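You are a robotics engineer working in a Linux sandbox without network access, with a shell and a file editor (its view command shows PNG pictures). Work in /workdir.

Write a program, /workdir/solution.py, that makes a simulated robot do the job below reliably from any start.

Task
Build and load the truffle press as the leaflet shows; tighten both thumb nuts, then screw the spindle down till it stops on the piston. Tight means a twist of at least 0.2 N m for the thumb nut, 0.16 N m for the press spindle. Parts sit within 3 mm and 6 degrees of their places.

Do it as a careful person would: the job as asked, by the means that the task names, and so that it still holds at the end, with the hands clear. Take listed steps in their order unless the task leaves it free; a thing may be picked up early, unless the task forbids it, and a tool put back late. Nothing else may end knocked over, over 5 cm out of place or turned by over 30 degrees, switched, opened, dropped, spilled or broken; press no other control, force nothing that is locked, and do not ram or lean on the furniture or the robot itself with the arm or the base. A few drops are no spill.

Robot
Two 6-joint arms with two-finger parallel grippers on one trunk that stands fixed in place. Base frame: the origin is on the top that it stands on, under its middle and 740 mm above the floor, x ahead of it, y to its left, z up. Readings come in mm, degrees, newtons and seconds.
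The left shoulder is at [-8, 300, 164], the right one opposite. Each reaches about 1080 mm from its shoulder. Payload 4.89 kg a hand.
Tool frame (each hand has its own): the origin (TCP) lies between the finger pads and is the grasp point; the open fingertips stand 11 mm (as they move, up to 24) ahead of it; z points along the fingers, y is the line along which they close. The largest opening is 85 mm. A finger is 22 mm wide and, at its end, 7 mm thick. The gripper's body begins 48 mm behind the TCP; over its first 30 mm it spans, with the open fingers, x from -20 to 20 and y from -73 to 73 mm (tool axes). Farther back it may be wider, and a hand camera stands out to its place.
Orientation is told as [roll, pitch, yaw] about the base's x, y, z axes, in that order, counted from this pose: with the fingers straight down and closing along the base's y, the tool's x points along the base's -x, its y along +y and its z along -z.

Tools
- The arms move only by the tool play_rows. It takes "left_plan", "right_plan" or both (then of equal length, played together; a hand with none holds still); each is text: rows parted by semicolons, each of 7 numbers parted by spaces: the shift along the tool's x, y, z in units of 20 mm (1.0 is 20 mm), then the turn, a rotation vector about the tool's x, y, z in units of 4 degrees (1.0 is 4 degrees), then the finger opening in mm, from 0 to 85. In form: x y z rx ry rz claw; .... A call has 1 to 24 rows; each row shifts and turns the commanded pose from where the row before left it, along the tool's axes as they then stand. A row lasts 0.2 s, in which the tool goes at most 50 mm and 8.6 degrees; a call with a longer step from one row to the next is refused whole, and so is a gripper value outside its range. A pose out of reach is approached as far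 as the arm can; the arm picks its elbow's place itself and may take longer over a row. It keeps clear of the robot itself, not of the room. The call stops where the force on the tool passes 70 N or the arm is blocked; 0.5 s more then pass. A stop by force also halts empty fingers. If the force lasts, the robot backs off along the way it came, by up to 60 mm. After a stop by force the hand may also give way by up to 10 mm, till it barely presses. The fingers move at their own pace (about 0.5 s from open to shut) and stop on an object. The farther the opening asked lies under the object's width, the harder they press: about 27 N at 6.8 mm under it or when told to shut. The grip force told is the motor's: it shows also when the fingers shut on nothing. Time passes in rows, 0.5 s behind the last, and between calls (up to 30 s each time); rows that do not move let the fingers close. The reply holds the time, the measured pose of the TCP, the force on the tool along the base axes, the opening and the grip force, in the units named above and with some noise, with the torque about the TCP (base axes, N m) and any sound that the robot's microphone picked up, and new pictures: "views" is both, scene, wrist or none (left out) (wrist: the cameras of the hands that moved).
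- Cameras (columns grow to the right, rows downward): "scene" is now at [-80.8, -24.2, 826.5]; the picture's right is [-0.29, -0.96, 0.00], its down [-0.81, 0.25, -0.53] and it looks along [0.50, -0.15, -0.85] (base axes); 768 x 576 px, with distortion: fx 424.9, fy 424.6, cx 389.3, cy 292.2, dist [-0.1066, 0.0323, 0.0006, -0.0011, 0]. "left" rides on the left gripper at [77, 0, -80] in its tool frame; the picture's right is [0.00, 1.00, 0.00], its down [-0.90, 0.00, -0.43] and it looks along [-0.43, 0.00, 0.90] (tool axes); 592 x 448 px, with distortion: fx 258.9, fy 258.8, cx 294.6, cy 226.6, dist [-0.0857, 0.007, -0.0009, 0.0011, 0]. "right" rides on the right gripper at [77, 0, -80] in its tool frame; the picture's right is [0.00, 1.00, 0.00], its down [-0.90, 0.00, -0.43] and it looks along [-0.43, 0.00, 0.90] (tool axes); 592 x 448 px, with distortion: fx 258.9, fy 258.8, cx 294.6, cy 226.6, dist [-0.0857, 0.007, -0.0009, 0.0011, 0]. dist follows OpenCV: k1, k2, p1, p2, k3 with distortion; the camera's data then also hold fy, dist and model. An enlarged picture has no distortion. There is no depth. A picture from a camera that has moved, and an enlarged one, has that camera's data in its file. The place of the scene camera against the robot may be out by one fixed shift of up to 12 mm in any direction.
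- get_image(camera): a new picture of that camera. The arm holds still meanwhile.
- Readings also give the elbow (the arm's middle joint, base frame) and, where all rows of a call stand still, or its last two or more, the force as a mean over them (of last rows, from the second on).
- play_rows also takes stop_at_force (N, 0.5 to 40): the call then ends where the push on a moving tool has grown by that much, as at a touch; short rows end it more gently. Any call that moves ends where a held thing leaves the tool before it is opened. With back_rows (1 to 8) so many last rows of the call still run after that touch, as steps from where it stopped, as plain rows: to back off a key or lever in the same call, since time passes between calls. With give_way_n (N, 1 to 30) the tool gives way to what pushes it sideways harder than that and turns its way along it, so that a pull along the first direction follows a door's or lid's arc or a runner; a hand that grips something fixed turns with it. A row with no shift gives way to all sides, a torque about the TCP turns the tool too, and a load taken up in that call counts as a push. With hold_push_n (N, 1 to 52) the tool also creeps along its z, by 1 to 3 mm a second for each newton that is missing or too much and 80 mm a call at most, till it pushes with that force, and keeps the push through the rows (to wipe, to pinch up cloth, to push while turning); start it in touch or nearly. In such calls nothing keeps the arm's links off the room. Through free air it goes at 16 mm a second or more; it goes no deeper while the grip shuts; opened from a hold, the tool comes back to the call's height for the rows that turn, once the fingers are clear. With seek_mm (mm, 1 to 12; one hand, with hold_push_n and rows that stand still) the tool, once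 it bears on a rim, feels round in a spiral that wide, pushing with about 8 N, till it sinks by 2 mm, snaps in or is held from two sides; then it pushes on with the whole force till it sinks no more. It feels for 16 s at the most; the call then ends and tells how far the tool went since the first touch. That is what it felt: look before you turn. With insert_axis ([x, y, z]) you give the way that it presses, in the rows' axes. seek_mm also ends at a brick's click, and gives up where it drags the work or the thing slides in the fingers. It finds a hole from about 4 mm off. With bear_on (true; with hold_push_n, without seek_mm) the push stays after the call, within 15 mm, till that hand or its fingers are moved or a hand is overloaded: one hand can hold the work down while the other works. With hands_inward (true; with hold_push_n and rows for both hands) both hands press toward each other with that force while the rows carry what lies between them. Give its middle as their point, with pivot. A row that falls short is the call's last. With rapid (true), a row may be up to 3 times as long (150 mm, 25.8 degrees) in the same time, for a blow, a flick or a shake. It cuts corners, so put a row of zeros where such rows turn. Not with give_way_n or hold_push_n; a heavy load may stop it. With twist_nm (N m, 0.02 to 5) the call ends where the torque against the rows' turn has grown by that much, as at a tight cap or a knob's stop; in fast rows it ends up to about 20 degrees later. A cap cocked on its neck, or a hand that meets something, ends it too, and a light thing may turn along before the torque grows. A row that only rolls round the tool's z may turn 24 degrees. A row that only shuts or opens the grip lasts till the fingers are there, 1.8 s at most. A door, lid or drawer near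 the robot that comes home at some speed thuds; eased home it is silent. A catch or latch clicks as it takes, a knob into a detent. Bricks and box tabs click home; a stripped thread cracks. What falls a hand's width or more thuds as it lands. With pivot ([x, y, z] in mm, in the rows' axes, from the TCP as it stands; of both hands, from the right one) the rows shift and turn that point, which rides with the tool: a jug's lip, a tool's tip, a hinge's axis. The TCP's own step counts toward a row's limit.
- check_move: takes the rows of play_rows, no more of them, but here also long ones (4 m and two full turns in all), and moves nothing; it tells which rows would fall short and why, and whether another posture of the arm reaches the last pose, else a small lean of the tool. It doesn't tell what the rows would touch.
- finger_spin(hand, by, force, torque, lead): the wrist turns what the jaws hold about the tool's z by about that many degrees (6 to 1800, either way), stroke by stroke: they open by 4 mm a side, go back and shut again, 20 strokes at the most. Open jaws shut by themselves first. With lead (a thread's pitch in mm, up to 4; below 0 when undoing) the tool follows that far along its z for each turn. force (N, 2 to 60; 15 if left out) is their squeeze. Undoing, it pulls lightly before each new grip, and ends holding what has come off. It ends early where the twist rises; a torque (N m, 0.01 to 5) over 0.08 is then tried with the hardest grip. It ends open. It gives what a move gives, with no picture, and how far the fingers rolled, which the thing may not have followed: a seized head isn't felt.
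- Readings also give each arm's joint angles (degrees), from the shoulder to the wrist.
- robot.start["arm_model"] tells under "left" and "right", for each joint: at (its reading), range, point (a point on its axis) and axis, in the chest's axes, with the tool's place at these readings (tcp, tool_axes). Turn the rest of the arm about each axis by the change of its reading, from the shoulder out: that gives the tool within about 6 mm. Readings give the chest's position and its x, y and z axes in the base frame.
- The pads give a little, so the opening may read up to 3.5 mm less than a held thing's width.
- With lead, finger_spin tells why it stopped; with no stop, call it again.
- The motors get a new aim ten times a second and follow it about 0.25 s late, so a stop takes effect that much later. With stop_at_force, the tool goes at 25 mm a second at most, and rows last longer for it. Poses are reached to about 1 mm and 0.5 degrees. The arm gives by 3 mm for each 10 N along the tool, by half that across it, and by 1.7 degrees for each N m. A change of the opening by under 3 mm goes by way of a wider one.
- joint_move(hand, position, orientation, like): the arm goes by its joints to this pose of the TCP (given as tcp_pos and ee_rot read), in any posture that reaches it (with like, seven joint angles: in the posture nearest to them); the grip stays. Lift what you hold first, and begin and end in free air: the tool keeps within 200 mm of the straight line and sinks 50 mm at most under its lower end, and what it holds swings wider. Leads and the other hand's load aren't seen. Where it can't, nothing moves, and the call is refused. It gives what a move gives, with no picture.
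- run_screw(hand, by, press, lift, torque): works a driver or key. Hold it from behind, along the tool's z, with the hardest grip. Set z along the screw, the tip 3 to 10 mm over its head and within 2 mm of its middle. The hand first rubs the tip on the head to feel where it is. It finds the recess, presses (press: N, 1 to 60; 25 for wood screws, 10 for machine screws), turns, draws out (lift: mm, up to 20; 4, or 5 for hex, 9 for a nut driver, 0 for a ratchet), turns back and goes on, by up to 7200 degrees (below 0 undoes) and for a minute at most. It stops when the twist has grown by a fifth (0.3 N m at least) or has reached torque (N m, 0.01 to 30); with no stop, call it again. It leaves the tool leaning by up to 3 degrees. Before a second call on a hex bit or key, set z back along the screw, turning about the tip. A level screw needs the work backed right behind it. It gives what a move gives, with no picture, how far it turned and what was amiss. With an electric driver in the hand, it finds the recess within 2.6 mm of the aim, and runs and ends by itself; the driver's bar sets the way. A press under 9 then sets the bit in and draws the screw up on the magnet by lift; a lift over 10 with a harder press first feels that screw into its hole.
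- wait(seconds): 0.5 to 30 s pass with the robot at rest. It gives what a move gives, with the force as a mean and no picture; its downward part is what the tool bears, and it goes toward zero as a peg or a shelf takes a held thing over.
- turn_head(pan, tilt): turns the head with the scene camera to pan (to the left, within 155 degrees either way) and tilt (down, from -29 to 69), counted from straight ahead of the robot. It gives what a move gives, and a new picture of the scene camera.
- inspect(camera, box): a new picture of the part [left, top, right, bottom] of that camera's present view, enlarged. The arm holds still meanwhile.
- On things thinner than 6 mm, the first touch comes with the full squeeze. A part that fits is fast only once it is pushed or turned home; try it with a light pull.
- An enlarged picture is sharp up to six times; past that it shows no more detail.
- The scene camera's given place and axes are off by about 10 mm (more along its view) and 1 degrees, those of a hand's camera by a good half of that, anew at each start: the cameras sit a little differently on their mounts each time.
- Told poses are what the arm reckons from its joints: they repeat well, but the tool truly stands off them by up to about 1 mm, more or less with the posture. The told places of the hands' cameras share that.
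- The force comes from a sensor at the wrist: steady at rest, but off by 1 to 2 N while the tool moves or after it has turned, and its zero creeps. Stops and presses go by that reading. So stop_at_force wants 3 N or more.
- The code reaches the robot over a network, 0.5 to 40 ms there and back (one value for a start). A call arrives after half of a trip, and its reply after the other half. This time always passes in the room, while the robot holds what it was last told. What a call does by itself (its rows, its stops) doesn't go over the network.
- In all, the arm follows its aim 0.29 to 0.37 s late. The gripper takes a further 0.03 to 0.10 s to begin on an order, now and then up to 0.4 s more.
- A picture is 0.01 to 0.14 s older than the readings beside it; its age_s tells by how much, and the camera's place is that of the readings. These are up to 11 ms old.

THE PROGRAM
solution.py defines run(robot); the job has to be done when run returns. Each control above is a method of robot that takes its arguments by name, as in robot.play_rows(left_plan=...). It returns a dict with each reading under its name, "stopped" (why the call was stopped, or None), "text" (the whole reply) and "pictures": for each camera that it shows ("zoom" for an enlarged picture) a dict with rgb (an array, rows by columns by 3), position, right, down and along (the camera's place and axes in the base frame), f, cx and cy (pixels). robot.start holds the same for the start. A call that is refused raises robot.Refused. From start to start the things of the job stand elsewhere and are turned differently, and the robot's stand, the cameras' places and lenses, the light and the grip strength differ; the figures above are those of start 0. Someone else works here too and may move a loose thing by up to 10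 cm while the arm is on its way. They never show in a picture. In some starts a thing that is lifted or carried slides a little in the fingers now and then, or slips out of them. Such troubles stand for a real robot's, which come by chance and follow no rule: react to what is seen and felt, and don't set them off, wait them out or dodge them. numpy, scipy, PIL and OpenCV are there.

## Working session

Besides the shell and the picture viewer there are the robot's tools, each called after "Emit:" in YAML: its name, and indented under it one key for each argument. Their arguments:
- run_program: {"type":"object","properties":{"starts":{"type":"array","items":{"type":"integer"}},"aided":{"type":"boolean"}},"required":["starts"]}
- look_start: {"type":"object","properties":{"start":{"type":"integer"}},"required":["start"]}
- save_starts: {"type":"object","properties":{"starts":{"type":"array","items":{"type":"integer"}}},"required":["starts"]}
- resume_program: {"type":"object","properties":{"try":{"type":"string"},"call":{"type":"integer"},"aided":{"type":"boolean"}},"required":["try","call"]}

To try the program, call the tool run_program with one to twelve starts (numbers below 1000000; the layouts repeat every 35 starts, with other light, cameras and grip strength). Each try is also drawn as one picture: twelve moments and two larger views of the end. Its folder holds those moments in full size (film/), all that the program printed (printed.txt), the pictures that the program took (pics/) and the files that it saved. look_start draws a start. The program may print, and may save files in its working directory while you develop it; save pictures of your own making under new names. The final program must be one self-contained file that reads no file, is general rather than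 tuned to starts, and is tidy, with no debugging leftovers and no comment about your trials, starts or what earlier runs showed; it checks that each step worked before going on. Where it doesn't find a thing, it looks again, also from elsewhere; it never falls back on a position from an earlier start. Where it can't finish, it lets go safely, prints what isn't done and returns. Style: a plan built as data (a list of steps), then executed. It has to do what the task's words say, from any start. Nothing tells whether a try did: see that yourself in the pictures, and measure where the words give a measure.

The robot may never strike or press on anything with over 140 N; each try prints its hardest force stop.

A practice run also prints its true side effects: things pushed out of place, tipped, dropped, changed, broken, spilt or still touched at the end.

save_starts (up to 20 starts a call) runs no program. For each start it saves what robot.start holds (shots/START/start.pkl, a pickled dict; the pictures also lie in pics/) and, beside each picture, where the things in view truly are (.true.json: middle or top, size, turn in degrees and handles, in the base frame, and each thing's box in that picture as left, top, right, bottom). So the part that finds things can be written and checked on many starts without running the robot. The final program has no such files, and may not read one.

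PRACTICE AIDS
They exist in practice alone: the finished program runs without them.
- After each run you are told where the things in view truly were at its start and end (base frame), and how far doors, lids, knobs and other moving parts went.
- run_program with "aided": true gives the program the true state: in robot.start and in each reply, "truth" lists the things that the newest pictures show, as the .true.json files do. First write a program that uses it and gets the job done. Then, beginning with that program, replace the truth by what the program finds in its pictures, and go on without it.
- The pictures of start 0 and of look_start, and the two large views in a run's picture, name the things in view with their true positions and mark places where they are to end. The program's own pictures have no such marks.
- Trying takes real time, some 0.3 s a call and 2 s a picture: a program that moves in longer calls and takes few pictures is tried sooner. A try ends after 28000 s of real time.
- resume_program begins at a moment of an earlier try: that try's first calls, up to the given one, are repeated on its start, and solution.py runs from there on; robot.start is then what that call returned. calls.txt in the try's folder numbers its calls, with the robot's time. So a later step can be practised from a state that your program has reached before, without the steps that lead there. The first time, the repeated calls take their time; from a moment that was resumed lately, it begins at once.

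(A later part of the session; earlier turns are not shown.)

```bash
cd /workdir; ls; ls dev; cat dev/00_head.py dev/10_shapes.py
```

```text
__pycache__
dev
pics
runs
shots
solution.py
start0
00_head.py
10_shapes.py
20_vision.py
30_arm.py
dbg.py
e1.py
e2.py
e3.py
e4.py
e5.py
mont.py
vis0.py
x.sh
xlib.py
"""Build and load the truffle press.

The right hand does the work.  Its camera finds the parts by fitting their edges, every
part is measured again in the fingers, and every fit is felt with the wrist's force sensor.
Lengths are in mm, angles in degrees, forces in N.  A pose is a 4 x 4 matrix.
"""
import itertools
from collections import namedtuple
from functools import lru_cache

import cv2
import numpy as np
from scipy import ndimage
from scipy.spatial.transform import Rotation


class Trouble(Exception):
    """A step did not work as it should."""


# ---------------------------------------------------------------- poses

UP = np.array([0.0, 0.0, 1.0])
FINGERS_DOWN = np.diag([-1.0, 1.0, -1.0, 1.0])


def shift(x=0.0, y=0.0, z=0.0):
    pose = np.eye(4)
    pose[:3, 3] = x, y, z
    return pose


def turn(x=0.0, y=0.0, z=0.0):
    """The turn by this rotation vector."""
    pose = np.eye(4)
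    pose[:3, :3] = cv2.Rodrigues(np.radians([x, y, z]))[0]
    return pose


def step(six):
    """A shift and then a turn, given as six numbers."""
    pose = turn(*six[3:])
    pose[:3, 3] = six[:3]
    return pose


def inverse(pose):
    back = np.eye(4)
    back[:3, :3] = pose[:3, :3].T
    back[:3, 3] = -pose[:3, 3] @ pose[:3, :3]
    return back


def difference(a, b):
    """The six numbers of the step from pose a to pose b, in a's axes."""
    change = inverse(a) @ b
    return np.r_[change[:3, 3], Rotation.from_matrix(change[:3, :3]).as_rotvec(degrees=True)]


def apply(pose, points):
    return np.asarray(points, float) @ pose[:3, :3].T + pose[:3, 3]


def origin(pose):
    return pose[:3, 3].copy()


def heading(pose):
    return np.degrees(np.arctan2(pose[1, 0], pose[0, 0]))


def lean(pose):
    """How far the pose's z axis is off the upright."""
    return np.degrees(np.arccos(np.clip(pose[2, 2], -1, 1)))


def wrap(angle):
    return (angle + 180) % 360 - 180


def length(vectors):
    return np.linalg.norm(vectors, axis=-1)


def unit(vectors):
    return vectors / np.maximum(length(vectors), 1e-9)[..., None]


def around(count):
    """Evenly spread level unit vectors."""
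    angle = np.arange(count) * 2 * np.pi / count
    return np.c_[np.cos(angle), np.sin(angle), np.zeros(count)]


def between(a, b, most=45.0, most_turn=8.0):
    """Poses on the straight way from a to b, in steps no longer than given."""
    change = difference(a, b)
    count = int(np.ceil(max(length(change[:3]) / most, length(change[3:]) / most_turn, 1e-6)))
    return [a @ step(change * (i + 1) / count) for i in range(count)]


# ---------------------------------------------------------------- shapes

def tube(z0, z1, outer, inner=0.0, x=0.0):
    return [x, 0.0, 0.0, 0.0, outer, inner if inner else -1e3, z0, z1]


def block(z0, z1, half_x, half_y, x=0.0, y=0.0):
    return [x, y, half_x, half_y, 0.0, -1e3, z0, z1]


def ring(z, radius, x=0.0, fillet=0.0):
    """Edge elements (point, tangent, fillet radius) along a level circle."""
    out = around(max(16, int(radius * 3)))
    return rounded(radius * out + [x, 0, z], np.cross(UP, out), fillet)


def line(a, b, fillet=0.0):
    """Edge elements along a line; with a fillet, the outline of a rod round that line."""
    a, b = np.array(a, float), np.array(b, float)
    points = np.linspace(a, b, max(3, int(length(b - a) / 2.5)))
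    return rounded(points, np.tile(unit(b - a), (len(points), 1)), fillet)


def rounded(points, tangents, fillet):
    sides = (fillet, -fillet) if fillet else (0.0,)
    return np.vstack([np.c_[points, tangents, np.full(len(points), side)] for side in sides])


def rectangle(z, half_x, half_y, fillet=0.0):
    return np.vstack([line((-half_x + 3, s * half_y, z), (half_x - 3, s * half_y, z), fillet) for s in (-1, 1)]
                     + [line((s * half_x, -half_y + 3, z), (s * half_x, half_y - 3, z), fillet) for s in (-1, 1)])


class Shape:
    """Upright solids for collisions and hiding, and the edges that a camera sees on them."""

    def __init__(self, solids, edges=()):
        self.solids = np.array(solids, float)
        self.edges = np.vstack(edges) if len(edges) else np.zeros((0, 7))
        self.height = self.solids[:, 7].max()
        self.skin = np.vstack([self.surface(*solid) for solid in self.solids])
        self.middle = (self.skin.min(0) + self.skin.max(0)) / 2
        self.radius = length(self.skin - self.middle).max()

    @staticmethod
    def surface(x, y, half_x, half_y, outer, inner, z0, z1, spacing=7.0):
        def spread(a, b):
            return np.linspace(a, b, int(np.ceil((b - a) / spacing)) + 1)
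        if outer:
            rim = outer * around(max(8, int(6.3 * outer / spacing)))[:, :2]
            lid = np.vstack([r * around(8)[:, :2] for r in spread(max(inner, 0), outer)[:-1]])
        else:
            lid = np.array(list(itertools.product(spread(-half_x, half_x), spread(-half_y, half_y))))
            rim = lid[(np.abs(lid) > np.array([half_x, half_y]) - 1e-6).any(1)]
        layers = [(rim, z) for z in spread(z0, z1)] + [(lid, z0), (lid, z1)]
        return np.vstack([np.c_[flat + [x, y], np.full(len(flat), z)] for flat, z in layers])

    def distance(self, points):
        """Signed distance of points, given in the shape's own frame."""
        x, y, half_x, half_y, outer, inner, z0, z1 = self.solids.T
        dx, dy = np.abs(points[..., :1] - x) - half_x, np.abs(points[..., 1:2] - y) - half_y
        out = np.hypot(np.maximum(dx, 0), np.maximum(dy, 0))
        side = np.maximum(out + np.minimum(np.maximum(dx, dy), 0) - outer, inner - out)
        end = np.maximum(z0 - points[..., 2:], points[..., 2:] - z1)
        return (np.hypot(np.maximum(side, 0), np.maximum(end, 0)) + np.minimum(np.maximum(side, end), 0)).min(-1)


POSTS = (-52.0, 52.0)

SHAPES = {
    "frame": Shape(
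        [block(0, 16, 80, 50), tube(16, 20, 35, 29.5)]
        + [tube(z0, z1, r, x=x) for x in POSTS for z0, z1, r in ((16, 55, 9), (55, 166, 6), (166, 190, 3))],
        [ring(20, 35), ring(20, 31), ring(16.4, 29), rectangle(13.5, 77.5, 47.5, 2.5)]
        + [ring(z, r, x) for x in POSTS for z, r in ((54.5, 8.7), (165.2, 5.8), (190, 2.2))]),
    "cup": Shape([tube(0, 26, 28, 25), tube(0, 4, 28)], [ring(26, 28), ring(26, 24.9), ring(4, 24.9)]),
    "holder": Shape(
        [tube(0, 18, 31, 26), tube(0, 4, 31, 19)] + [tube(0, 14, 12, 6.5, x) for x in POSTS]
        + [block(0, 14, 7, 6, x) for x in (-36, 36)],
        [ring(18, 31), ring(18, 27.3), ring(4, 18.9)] + [ring(14, r, x) for x in POSTS for r in (12, 6.5)]),
    "die": Shape([tube(0, 4, 25, 11), tube(0, 16, 16.5, 13.4)], [ring(16, 13.4), ring(16, 16.5), ring(4, 25)]),
    "barrel": Shape([tube(0, 80, 25, 21)], [ring(80, 25), ring(80, 22.4), ring(78.5, 21)]),
    "roll": Shape([tube(0, 58, 19)], [ring(57.6, 17.2), ring(55.4, 18.7), line((0, 0, 22), (0, 0, 54), 18.9)]),
    "piston": Shape([tube(0, 12, 20.4), tube(0, 24, 11)], [ring(24, 11), ring(12, 20.4), ring(2.8, 20.4)]),
    "crossbar": Shape(
        [tube(0, 14, 15, 6.5)] + [tube(0, 14, 12, 3.4, x) for x in POSTS] + [block(0, 14, 16, 8, x) for x in (-28, 28)],
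        [ring(14, 15), ring(14, 7.9), ring(12.5, 6.5)] + [ring(14, r, x) for x in POSTS for r in (12, 3.4)]
        + [line((s * 16, y, 13.5), (s * 40, y, 13.5)) for s in (-1, 1) for y in (-7.8, 7.8)]),
    "nut": Shape([tube(5, 16, 13.8, 3.2), tube(0, 5, 9, 3.2)], [ring(16, 3.2), ring(16, 11.7), ring(13.7, 13.6)]),
    "spindle": Shape(
        [tube(0, 70, 6), tube(0, 76, 1), tube(70, 76, 9.6), tube(76, 94, 23.7)],
        [ring(94, 21.6), ring(92, 23.5), ring(78, 23.5), ring(76, 21.6), ring(70, 9.6),
         line((0, 0, 78), (0, 0, 92), 23.6), line((0, 0, 70), (0, 0, 76), 9.6), line((0, 0, 3), (0, 0, 68), 5.4)]),
    "stand": Shape([block(0, 4, 26, 26), tube(0, 40, 16, 6.5)], [ring(40, 16), ring(40, 6.5)]),
}


def tip_ahead(opening):
    """How far the fingertips stand ahead of the TCP."""
    return np.interp(opening, (0, 20, 40, 60, 72, 85), (23.7, 23.6, 22.0, 18.7, 15.6, 11.0))


@lru_cache(maxsize=None)
def gripper(opening):
    """The hand with its camera, in the tool frame, for an opening in whole mm."""
    tip, half = tip_ahead(opening), opening / 2
    knuckle = np.interp(opening, (0, 40, 85), (59, 65, 73))
    solids = [block(-98, -47, 20, 42), tube(-200, -98, 38), block(-120, -78, 12, 14, x=-41),
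              block(-115, -79, 17, 14, x=80), block(-122, -97, 16, 8, x=52)]
    for side in (-1, 1):
        for z0, z1, half_x, y0, y1 in ((tip - 37, tip, 11, half, half + 7),
                                       (tip - 40, tip - 6, 11, half, half + 14),
                                       (tip - 62, tip - 39, 19, max(half - 10, 0), min(half + 36, knuckle)),
                                       (-100, tip - 60, 19, 20, knuckle)):
            solids.append(block(z0, z1, half_x, (y1 - y0) / 2, y=side * (y0 + y1) / 2))
    return Shape(solids)
```

```bash
cd /workdir; cat dev/20_vision.py dev/30_arm.py dev/dbg.py dev/x.sh
```

```text
# ---------------------------------------------------------------- seeing

class Camera:
    """The hand's camera; `error` is the step from its told pose to its true one."""

    def __init__(self):
        self.error = np.zeros(6)


class View:
    """One picture, with the solids (shape, pose) that stood in front of the camera."""

    def __init__(self, picture, camera, blockers=()):
        left, _, right = np.linalg.svd(np.array([picture["right"], picture["down"], picture["along"]]).T)
        self.told = shift(*picture["position"])
        self.told[:3, :3] = left @ right
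        self.camera, self.blockers = camera, list(blockers)
        self.focal = np.array([picture["f"], picture.get("fy", picture["f"])])
        self.centre = np.array([picture["cx"], picture["cy"]])
        self.distortion = picture.get("dist")
        self.rgb = picture["rgb"]
        self.size = np.array(self.rgb.shape[1::-1])
        gain = np.float32(110.0 / max(np.median(self.rgb.mean(2)), 50.0))
        self.image = cv2.GaussianBlur(self.rgb * gain, (0, 0), 0.7)
        self.fields = {}

    @property
    def pose(self):
        return self.told @ step(self.camera.error)

    def project(self, points, pose=None):
        local = apply(inverse(self.pose if pose is None else pose), points)
        depth = np.maximum(local[..., 2], 1.0)
        x, y = local[..., 0] / depth, local[..., 1] / depth
        if self.distortion is not None:
            k1, k2, p1, p2 = self.distortion[:4]
            r2 = np.minimum(x * x + y * y, 3.5)
            radial = 1 + r2 * (k1 + r2 * k2)
            x, y = (x * radial + 2 * p1 * x * y + p2 * (r2 + 2 * x * x),
                    y * radial + 2 * p2 * x * y + p1 * (r2 + 2 * y * y))
        return np.stack([x, y], -1) * self.focal + self.centre

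    def inside(self, pixels, margin=3.0):
        return ((pixels > margin) & (pixels < self.size - 1 - margin)).all(-1)

    def scale(self, point):
        """Millimetres per pixel at that point."""
        return max(apply(inverse(self.pose), point)[2], 1.0) / self.focal[0]

    def field(self, blur):
        """Edge direction at each pixel as a doubled angle, of length near 1 on a clear edge."""
        blur = max(0.7, 2 ** (round(2 * np.log2(blur)) / 2))
        if blur not in self.fields:
            self.fields[blur] = edge_field(self.image, blur)
        return self.fields[blur]


def sample(image, pixels, method=cv2.INTER_LINEAR):
    """Values of the image at an array (rows, columns, 2) of places."""
    return cv2.remap(image, pixels.astype(np.float32), None, method, borderMode=cv2.BORDER_REPLICATE)


def edge_field(image, blur):
    fine = max(0.5, blur / 2)
    smooth = cv2.GaussianBlur(image, (0, 0), fine)
    gx, gy = (cv2.Sobel(smooth, cv2.CV_32F, *order, scale=np.hypot(fine, 0.9) / 8) for order in ((1, 0), (0, 1)))
    xx, xy, yy = ((a * b).sum(2) for a, b in ((gx, gx), (gx, gy), (gy, gy)))
    tensor = cv2.GaussianBlur(np.dstack([xx - yy, 2 * xy, xx + yy]), (0, 0), blur * 0.7)
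    return tensor[..., :2] / (tensor[..., 2:] + 60.0)


def hidden(points, eye, solids):
    """Which points are hidden from the eye by any of the solids (shape, pose)."""
    rays = eye - points
    far = length(rays)
    rays = rays / far[:, None]
    blocked = np.zeros(len(points), bool)
    for shape, pose in solids:
        towards = apply(pose, shape.middle) - points
        along = (towards * rays).sum(1)
        half = np.sqrt(np.maximum(shape.radius ** 2 - (towards ** 2).sum(1) + along ** 2, 0))
        first, last = np.maximum(along - half, 0.5), np.minimum(along + half, far - 25)
        test = np.flatnonzero((last > first) & ~blocked)
        depths = first[test, None] + (last - first)[test, None] * np.linspace(0, 1, 36) ** 1.4
        probes = apply(inverse(pose), points[test, None] + depths[..., None] * rays[test, None])
        blocked[test] = (shape.distance(probes) < -0.8).any(1)
    return blocked


def outline(view, shape, pose, others=()):
    """Points and tangents, in the shape's frame, of the edges that the view should show."""
    eye = apply(inverse(pose), origin(view.pose))
    points, tangents, fillets = shape.edges[:, :3], shape.edges[:, 3:6], shape.edges[:, 6]
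    points = points + fillets[:, None] * unit(np.cross(tangents, eye - points))
    rays = unit(eye - points)
    keep = (shape.distance(points) > -0.9) & (length(np.cross(tangents, rays)) > 0.25)
    keep &= (fillets == 0) | (shape.distance(points - 6 * rays) > -0.8)
    keep &= view.inside(view.project(apply(pose, points)))
    keep[keep] = ~hidden(apply(pose, points[keep]), origin(view.pose), [(shape, pose), *view.blockers, *others])
    return points[keep], tangents[keep]


def image_normals(view, points, tangents):
    pixels = view.project(points)
    along = unit(view.project(points + 0.2 * tangents) - pixels)
    return pixels, np.stack([-along[..., 1], along[..., 0]], -1)


def agreement(views, shape, poses, tolerance, others=(), most=160):
    """For each of several nearby poses, how well the views show the shape's edges there (up to 1)."""
    poses = np.asarray(poses)
    middle = poses[len(poses) // 2]
    total, count = np.zeros(len(poses)), 1e-9
    for view in views:
        points, tangents = outline(view, shape, middle, others)
        if len(points) < 12:
            continue
        pick = np.linspace(0, len(points) - 1, min(most, len(points))).astype(int)
        turned = poses[:, :3, :3].transpose(0, 2, 1)
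        pixels, normals = image_normals(view, points[pick] @ turned + poses[:, None, :3, 3], tangents[pick] @ turned)
        field = sample(view.field(tolerance / view.scale(apply(middle, shape.middle))), pixels)
        nx, ny = normals[..., 0], normals[..., 1]
        match = field[..., 0] * (nx * nx - ny * ny) + field[..., 1] * 2 * nx * ny
        total += (match * view.inside(pixels)).mean(1) * len(points)
        count += len(points)
    return total / count


def search(views, shape, pose, spans, spacing, others=()):
    """The best pose on a grid of steps from this pose; spans are the six half-widths."""
    turn_spacing = np.degrees(spacing / max(length(shape.edges[:, :3] - shape.middle).max(), 1.0))
    axes = [np.arange(-int(span / gap), int(span / gap) + 1) * gap
            for span, gap in zip(spans, [spacing] * 3 + [turn_spacing] * 3)]
    grid = np.array(list(itertools.product(*axes)))
    steps = np.tile(np.eye(4), (len(grid), 1, 1))
    steps[:, :3, :3] = Rotation.from_rotvec(grid[:, 3:], degrees=True).as_matrix()
    steps[:, :3, 3] = grid[:, :3] + shape.middle - steps[:, :3, :3] @ shape.middle
    poses = pose @ steps
    return poses[agreement(views, shape, poses, 0.6 * spacing, others).argmax()]


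Marks = namedtuple("Marks", "view points normals pixels scale weights")


def trace(view, points, tangents, pose, reach):
    """Finds the picture's edge near each expected one, within `reach` mm."""
    scale = view.scale(apply(pose, points.mean(0)))
    pixels, normals = image_normals(view, apply(pose, points), tangents @ pose[:3, :3].T)
    width = max(reach / scale, 1.6)
    gap = max(0.5, width / 16)
    offsets = np.arange(-np.ceil(width / gap) - 2, np.ceil(width / gap) + 3) * gap
    along = np.stack([normals[:, 1], -normals[:, 0]], -1)
    profile = np.mean([sample(view.image, (pixels + side * along)[:, None] + offsets[:, None] * normals[:, None],
                              cv2.INTER_CUBIC) for side in (-1.0, 0.0, 1.0)], 0)
    slope = length(profile[:, 2:] - profile[:, :-2]) / (2 * gap)
    before, here, after = slope[:, :-2], slope[:, 1:-1], slope[:, 2:]
    offsets = offsets[2:-2]
    merit = np.sqrt(here) * (here >= before) * (here >= after) * np.exp(-0.7 * (offsets / width) ** 2)
    best = np.arange(len(points)), merit.argmax(1)
    bend = np.minimum(before[best] - 2 * here[best] + after[best], -1e-6)
    found = offsets[best[1]] + gap * np.clip(0.5 * (before[best] - after[best]) / bend, -0.5, 0.5)
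    weights = (merit[best] > 0) * here[best] ** 2 / (here[best] ** 2 + 30.0)
    return Marks(view, points, normals, pixels + found[:, None] * normals, scale, weights)


def misses(marks, pose, camera_pose=None):
    """How far, in mm, the shape's edges at this pose lie from the traced ones."""
    return ((marks.view.project(apply(pose, marks.points), camera_pose) - marks.pixels) * marks.normals).sum(1) * marks.scale


def solve(residuals, start, spread, weights, noise, rounds=4):
    """Robust least squares; `spread` tells how far each unknown may be from zero (0: fixed)."""
    values, free = np.array(start, float), np.flatnonzero(spread)
    prior = np.diag(1 / np.asarray(spread, float)[free] ** 2)
    base = residuals(values)
    slopes = np.array([(residuals(values + 1e-3 * np.eye(len(values))[i]) - base) / 1e-3 for i in free]).T
    for _ in range(rounds):
        now = residuals(values)
        weighted = slopes.T * (weights / (noise ** 2 + now ** 2))
        values[free] -= np.linalg.solve(weighted @ slopes + prior, weighted @ now + prior @ values[free])
    return values


Fit = namedtuple("Fit", "pose support marks")


def fit(views, shape, pose, spread, others=(), expected=None, reaches=(1.4, 0.8, 0.5)):
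    """Draws the pose on to the edges in the views.

    `spread` is how far the pose may be from the expected one, as six numbers in its own axes.
    The support is the share of the shape's visible edges that the views show where they should be.
    """
    about = (pose if expected is None else expected) @ shift(*shape.middle)
    back = shift(*-shape.middle)
    values = difference(about, pose @ shift(*shape.middle)) * (np.asarray(spread) > 0)
    outlines = [(view, *outline(view, shape, pose, others)) for view in views]
    outlines = [entry for entry in outlines if len(entry[1]) >= 12]
    if not outlines:
        return Fit(pose, 0.0, [])
    for reach in reaches:
        marks = [trace(*entry, about @ step(values) @ back, reach) for entry in outlines]
        noise = np.concatenate([np.full(len(m.points), np.hypot(reach / 4, m.scale / 4)) for m in marks])
        weights = np.concatenate([m.weights for m in marks])
        values = solve(lambda v: np.concatenate([misses(m, about @ step(v) @ back) for m in marks]),
                       values, spread, weights / 4, noise)
    pose = about @ step(values) @ back
    close = np.concatenate([np.abs(misses(m, pose)) < 0.35 + 0.4 * m.scale for m in marks])
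    return Fit(pose, float((weights * close).mean()), marks)


def calibrate(camera, sightings):
    """Finds the camera's error from (pose, marks) of upright things, each seen from several sides."""
    def placed(values, i):
        x, y, angle = values[6 + 3 * i:9 + 3 * i]
        return sightings[i][0] @ step([x, y, 0, 0, 0, angle])

    def residuals(values):
        error = step(values[:6])
        return np.concatenate([misses(m, placed(values, i), m.view.told @ error)
                               for i, (_, marks) in enumerate(sightings) for m in marks])
    every = [m for _, marks in sightings for m in marks]
    noise = np.concatenate([np.full(len(m.points), np.hypot(0.25, m.scale / 4)) for m in every])
    values = np.r_[camera.error, np.zeros(3 * len(sightings))]
    for looseness in (12, 4, 1):
        values = solve(residuals, values, [5, 5, 5, 0.6, 0.6, 0.6] + [20, 20, 10] * len(sightings),
                       np.concatenate([m.weights for m in every]) / 8, noise * looseness)
    camera.error = values[:6]
    return [placed(values, i) for i in range(len(sightings))]


# ---------------------------------------------------------------- moving

class Arm:
    """One arm: keeps count of its commanded pose and of its latest readings."""

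    def __init__(self, robot, side):
        self.robot, self.side = robot, side
        self.camera = Camera()
        self.read(robot.start)
        self.aim, self.claw = self.pose, self.opening
        self.lens = robot.start["pictures"][side]
        self.mount = inverse(self.pose) @ View(self.lens, self.camera).told

    def read(self, reply):
        self.pose = shift(*reply[self.side + "_tcp_pos"])
        self.pose[:3, :3] = Rotation.from_euler("xyz", reply[self.side + "_ee_rot"], degrees=True).as_matrix()
        self.pose = self.pose @ FINGERS_DOWN
        self.force = np.array(reply[self.side + "_contact_force"], float)
        self.moment = np.array(reply[self.side + "_moment"], float)
        self.opening = reply[self.side + "_opening"]
        self.squeeze = reply[self.side + "_grip_force"]
        self.joints = np.delete(reply[self.side + "_joint angles"], 2)
        self.reply = reply
        return reply

    def rows(self, poses):
        changes = [difference(a, b) / [20, 20, 20, 4, 4, 4] for a, b in zip([self.aim] + poses, poses)]
        return "; ".join(" ".join(f"{value:.5f}" for value in (*change, self.claw)) for change in changes)

    def play(self, poses, **options):
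        """Runs through the poses, a row each; tells why it was stopped, if it was."""
        for first in range(0, len(poses), 24):
            part = poses[first:first + 24]
            reply = self.read(self.robot.play_rows(**{self.side + "_plan": self.rows(part)}, **options))
            self.aim = part[-1]
            if reply["stopped"]:
                self.aim = self.pose
                return reply["stopped"]
        return None

    def path(self, waypoints, most=45.0, most_turn=8.0):
        return [pose for a, b in zip([self.aim] + waypoints, waypoints) for pose in between(a, b, most, most_turn)]

    def move(self, *waypoints, most=45.0, most_turn=8.0, rest=2):
        """Goes through free air and comes to rest."""
        stopped = self.play(self.path(list(waypoints), most, most_turn) + [waypoints[-1]] * rest)
        if stopped:
            raise Trouble(f"the {self.side} arm was stopped: {stopped}")

    def grip(self, opening):
        self.claw = float(np.clip(opening, 0, 85))
        self.play([self.aim] * 2)

    def blockers(self):
        return [(gripper(round(self.opening)), self.pose)]

    def look(self):
        return View(self.robot.get_image(camera=self.side)["pictures"][self.side], self.camera, self.blockers())

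    def zoom(self, points):
        """An enlarged picture of the part of the view that holds these points."""
        whole = View(self.lens, self.camera)
        pixels = np.clip(whole.project(points, self.pose @ self.mount @ step(self.camera.error)), 0, whole.size)
        low, high = pixels.min(0), pixels.max(0)
        half = whole.size * np.clip(((high - low + 16) / whole.size).max(), 1 / 6, 1) / 2
        middle = np.clip((low + high) / 2, half, whole.size - half)
        box = [int(round(value)) for value in (*(middle - half), *(middle + half))]
        return View(self.robot.inspect(camera=self.side, box=box)["pictures"]["zoom"], self.camera, self.blockers())


# ---- development only
import pickle, time
np.set_printoptions(precision=2, suppress=True, linewidth=170)
class Logged:
    def __init__(s, robot, verbose=True):
        s._r = robot; s.start = robot.start; s.Refused = robot.Refused; s.log = []; s.verbose = verbose; s.truth = {}
        s.note(robot.start)
    def note(s, r):
        for t in r.get('truth') or []: s.truth.setdefault(t['name'], {}); s.truth[t['name']] = t
        s.last_truth = r.get('truth') or getattr(s, 'last_truth', [])
    def __getattr__(s, name):
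        def call(**kw):
            r = getattr(s._r, name)(**kw); s.note(r)
            s.log.append((name, kw, {k: v for k, v in r.items() if k != 'pictures'}))
            if s.verbose and 'right_tcp_pos' in r:
                h = 'left' if 'left_plan' in kw or kw.get('hand') == 'left' else 'right'
                extra = [l for l in r['text'].split('\n') if not l.startswith(('left_', 'right_', 'time', 'chest', 'head', 'right joints', 'left joints'))]
                opts = {k: v for k, v in kw.items() if not k.endswith('_plan') and k != 'hand'}
                n = kw.get(h + '_plan', '').count(';') + 1
                print(f"  [{len(s.log)}] {r['time']} {name[:6]}{n} {opts or ''} {r[h+'_tcp_pos']} {r[h+'_ee_rot']} F{r[h+'_contact_force']} M{r[h+'_moment']} o{r[h+'_opening']} g{r[h+'_grip_force']}", ' | '.join(extra))
            return r
        return call
def draw(view, items, name=None):
    im = cv2.resize(view.rgb, None, fx=1.5, fy=1.5, interpolation=cv2.INTER_CUBIC)
    for shape, pose in items:
        P, _ = outline(view, shape, pose)
        for u in view.project(apply(pose, P)):
            cv2.circle(im, tuple(int(round(((c + .5) * 1.5 - .5) * 16)) for c in u), 14, (255, 0, 255), -1, cv2.LINE_AA, 4)
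    if name: cv2.imwrite(name, im[..., ::-1])
    return im
def six(T):
    return np.r_[T[:3, 3], Rotation.from_matrix(T[:3, :3]).as_euler('xyz', degrees=True)]
TRUE = {'frame': 'press frame', 'cup': 'catch cup', 'holder': 'die holder', 'die': 'brass die', 'barrel': 'press barrel', 'roll': 'chilled paste roll', 'piston': 'press piston',
        'crossbar': 'press crossbar', 'nut': 'thumb nut', 'spindle': 'press spindle', 'stand': 'spindle holder'}
def true_pose(t, kind):
    T = shift(*t['centre']) @ turn(z=t['yaw'])
    if kind == 'spindle': T = T @ turn(x=t['tilt'])
    return T @ shift(*-SHAPES[kind].middle)

#!/bin/bash
# build an experiment: core + debug helpers + given files
cd /workdir; cat dev/00_head.py dev/10_shapes.py dev/20_vision.py dev/30_arm.py dev/dbg.py "$@" > solution.py; python3 -m py_compile solution.py
```

```bash
cd /workdir; cat dev/e4.py; cat dev/e5.py; cat /tmp/ls.py; ls runs shots
```

```text
ON_TABLE = (10, 10, 0, 0, 0, 10)
def tool(p, yaw, tilt=0):
    return shift(*p) @ turn(z=yaw) @ turn(y=tilt) @ FINGERS_DOWN
def run(robot):
    robot = Logged(robot)
    try: work(robot)
    finally: pickle.dump(robot.log, open('log.pkl', 'wb'))
def setup(robot):
    L, A = Arm(robot, 'left'), Arm(robot, 'right')
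    things = {}
    for t in robot.start['truth']:
        for k, n in TRUE.items():
            if t['name'] == n: things[k + ('2' if k in things else '')] = (k, true_pose(t, k))
    things['stand'] = ('stand', shift(460, -425, 0))
    L.move(tool([400, 300, 330], 0))
    A.move(tool([400, -600, 330], 0))
    views = []
    for p, yaw in (([400, -400, 290], 0), ([480, -200, 290], 30), ([330, -200, 290], 100), ([350, -300, 290], 0), ([330, -330, 290], -90)):
        A.move(tool(p, yaw), rest=4); views.append(A.look())
    for rnd in range(2):
        S = []; names = []
        for n, (k, T) in things.items():
            if k in ('spindle', 'roll'): continue
            marks = []
            for v in views:
                T1 = search([v], SHAPES[k], T, (12, 12, 0, 0, 0, 0), 1.0) if rnd == 0 else T
                f = fit([v], SHAPES[k], T1, ON_TABLE)
                if f.support > 0.45: marks += f.marks
            if len(marks) > 1: S.append((T, marks)); names.append(n)
        for n, T in zip(names, calibrate(A.camera, S)): things[n] = (things[n][0], T)
        print('cal', A.camera.error, [(n, len(s[1])) for n, s in zip(names, S)])
    return L, A, things
def settle(A, target, tol=0.35):
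    for _ in range(3):
        d = origin(target) - origin(A.pose)
        if length(d[:2]) < tol: break
        A.move(shift(d[0], d[1], 0) @ A.aim, rest=1)
def measure(A, k, T, spread=ON_TABLE, others=(), span=3, tag=''):
    sh = SHAPES[k]
    v = A.zoom(apply(T, sh.skin))
    T1 = search([v], sh, T, (span, span, 0, 0, 0, 0), 0.7, others)
    f = fit([v], sh, T1, spread, others, expected=T)
    print('   fit', k, tag, 'support %.2f' % f.support, 'change', difference(T, f.pose), 'pose', six(f.pose))
    draw(v, [(sh, f.pose)], f'v{len(A.robot.log):03d}_{k}_{tag}.png')
    return f.pose
def pick(A, k, T, yaw, width, tipz, force=0):
    z = tipz + tip_ahead(width)
    A.claw = min(85, width + 22)
    p = origin(T)
    A.move(tool([*origin(A.aim)[:2], 290], heading(A.aim @ FINGERS_DOWN)), tool([p[0], p[1], 290], yaw), tool([p[0], p[1], max(SHAPES[k].height + 60, 100)], yaw), rest=3)
    T = measure(A, k, T, tag='table'); p = origin(T)
    A.move(tool([p[0], p[1], z + 25], yaw), rest=0)
    A.play(A.path([tool([p[0], p[1], z], yaw)], 4) + [tool([p[0], p[1], z], yaw)], stop_at_force=6)
    A.grip(force)
    T = measure(A, k, T, tag='gripped')
    held = inverse(A.pose) @ T
    A.move(tool([p[0], p[1], 290], yaw), rest=2)
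    return held
def inhand(A, k, held):
    T = measure(A, k, A.pose @ held, (2, 2, 2, 3, 3, 3), tag='inhand', span=1.5)
    return inverse(A.pose) @ T
def lower(A, dz, gap, force=5):
    return A.play(A.path([shift(z=-dz) @ A.aim], gap) + [shift(z=-dz) @ A.aim] * 2, stop_at_force=force)
def work(robot):
    L, A, things = setup(robot)
    F = things['frame'][1]
    hold = []
    #          kind, width, tip height, tool yaw at pick, seat z, entry z (bottom of part), release gap, target
    for k, width, tipz, yaw, seat, entry, gap, tgt in (('cup', 56, 11, 90, 16, 20, 0, 'frame'), ('holder', 62, 4, 26, 55, 190, 0, 'frame'), ('die', 33, 10.5, 90, 59, 73, 4.5, 'holder'),
             ('barrel', 50, 58, 0, 63, 76, 0, 'holder'), ('roll', 38, 48, -90, 75, 143, 21, 'barrel'), ('piston', 22, 13.5, 90, 133, 143, 0, 'barrel'), ('crossbar', 30, 2, 51, 166, 190, 0, 'frame')):
        print('==', k)
        T = things[k][1]
        held = pick(A, k, T, yaw, width, tipz)
        F = things['frame'][1]
        fy = heading(F)
        if k in ('holder', 'crossbar'):
            opts = [shift(*origin(F)[:2], 0) @ turn(z=fy + a) for a in (0, 180)]
            G = min(opts, key=lambda G: abs(heading(G @ inverse(held) @ FINGERS_DOWN)))
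        else:
            G = shift(*origin(F)[:2], 0) @ turn(z=fy + 40 + heading(FINGERS_DOWN @ held))
        A.move(shift(z=260) @ G @ inverse(held), shift(z=max(entry + 6, 196 - SHAPES[k].height)) @ G @ inverse(held), rest=3)
        others = [(SHAPES[kk], TT) for kk, TT in (things[n] for n in hold + ['frame'] if n != tgt)]
        TT = measure(A, tgt, things[tgt][1], others=others + [(SHAPES[k], A.pose @ held)], tag='target')
        things[tgt] = (tgt, TT)
        h2 = inhand(A, k, held); print('   inhand change', difference(held, h2))
        G = shift(*origin(TT)[:2], 0) @ turn(z=heading(G) if k not in ('holder', 'crossbar') else heading(G) + wrap(2 * (heading(TT) - heading(G))) / 2)
        goal = shift(z=entry + 3) @ G @ inverse(held)
        A.move(goal, most=15); settle(A, goal)
        if k == 'holder':
            print(lower(A, 22, 3)); print(lower(A, 12, 1)); print(lower(A, 95, 5)); 
        elif k == 'roll':
            print(lower(A, 10, 1)); print(lower(A, 36, 3))
        z = origin(A.aim @ held)[2]; z = origin(A.pose @ held)[2]
        print(lower(A, z - (seat + gap if gap else seat - 3), 1.0, 4))
        print('   part at', six(A.pose @ held), 'force', A.force)
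        A.grip(width + 10)
        things[k] = (k, shift(z=seat) @ G); hold.append(k)
        A.move(shift(z=40) @ A.aim, most=10, rest=3)
        others = [(SHAPES[kk], TT) for kk, TT in (things[n] for n in hold + ['frame'] if n != k)]
        measure(A, k, things[k][1], (3, 3, 3, 2, 2, 3), others, tag='placed')
        print('   truth', [(t['centre'], t['tilt']) for t in robot.last_truth if t['name'] in (TRUE[k], 'press frame')])
    A.move(shift(z=60) @ A.aim)
    print('THINGS', {n: (k, np.round(six(T), 3).tolist()) for n, (k, T) in things.items()}, 'CAL', A.camera.error.tolist())
def tool(p, yaw, tilt=0):
    return shift(*p) @ turn(z=yaw) @ turn(y=tilt) @ FINGERS_DOWN
def run(robot):
    L, A = Arm(robot, 'left'), Arm(robot, 'right')
    L.move(tool([400, 300, 330], 0))
    A.move(tool([400, -600, 330], 0), tool([400, -300, 300], 0))
    out = []
    def check(*T):
        t0 = time.time()
        r = robot.check_move(right_plan=A.rows(list(T)))
        return r
    for T in (tool([179, -250, 30], 90), tool([179, -250, 30], 0), tool([120, -350, 30], 0), tool([1200, -250, 30], 0)):
        r = check(shift(z=300 - T[2, 3]) @ T, T); print({k: v for k, v in r.items() if k not in ('truth', 'pictures')})
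    t0 = time.time()
    for rad in (160, 180, 200, 215, 230, 250):
        for z in (25, 100, 200, 300):
            line = ''
            for yaw in (-135, -90, -45, 0, 45, 90, 135, 170):
                p = [60 + rad * np.cos(0.6), -420 + rad * np.sin(0.6), z]
                T = tool(p, yaw)
                r = check(tool([60 + 300 * np.cos(0.6), -420 + 300 * np.sin(0.6), 300], yaw), shift(z=300 - z) @ T, T)
                out.append((T, r['text']))
    print(time.time() - t0)
    pickle.dump(out, open('reach.pkl', 'wb'))
import json, pickle, glob, sys
import numpy as np
for s in sorted(int(x.split('/')[1]) for x in glob.glob('shots/*')):
    st = pickle.load(open(f'shots/{s}/start.pkl','rb'))
    things = {}
    for c in ['scene','left','right']:
        for t in json.load(open(f'shots/{s}/pics/000_{c}.true.json'))['things']:
            things[(t['name'], tuple(t['centre']))] = t
    print('START', s, 'L', st['left_tcp_pos'], st['left_ee_rot'], 'R', st['right_tcp_pos'], st['right_ee_rot'], 'head', st['head pan, tilt'], 'chest', st['chest position'], 'cam', st['pictures']['scene']['position'])
    print('   ', '; '.join(f"{t['name']} {[int(v) for v in t['centre']]} y{t['yaw']:.0f}" + (f" t{t['tilt']}" if t['tilt'] else '') for t in things.values()))
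runs:
001_start0
003_start0
004_start0
005_start0
006_start0
007_start0

shots:
0
1
10
11
12
13
14
15
16
17
18
19
2
3
4
5
6
7
8
9
```

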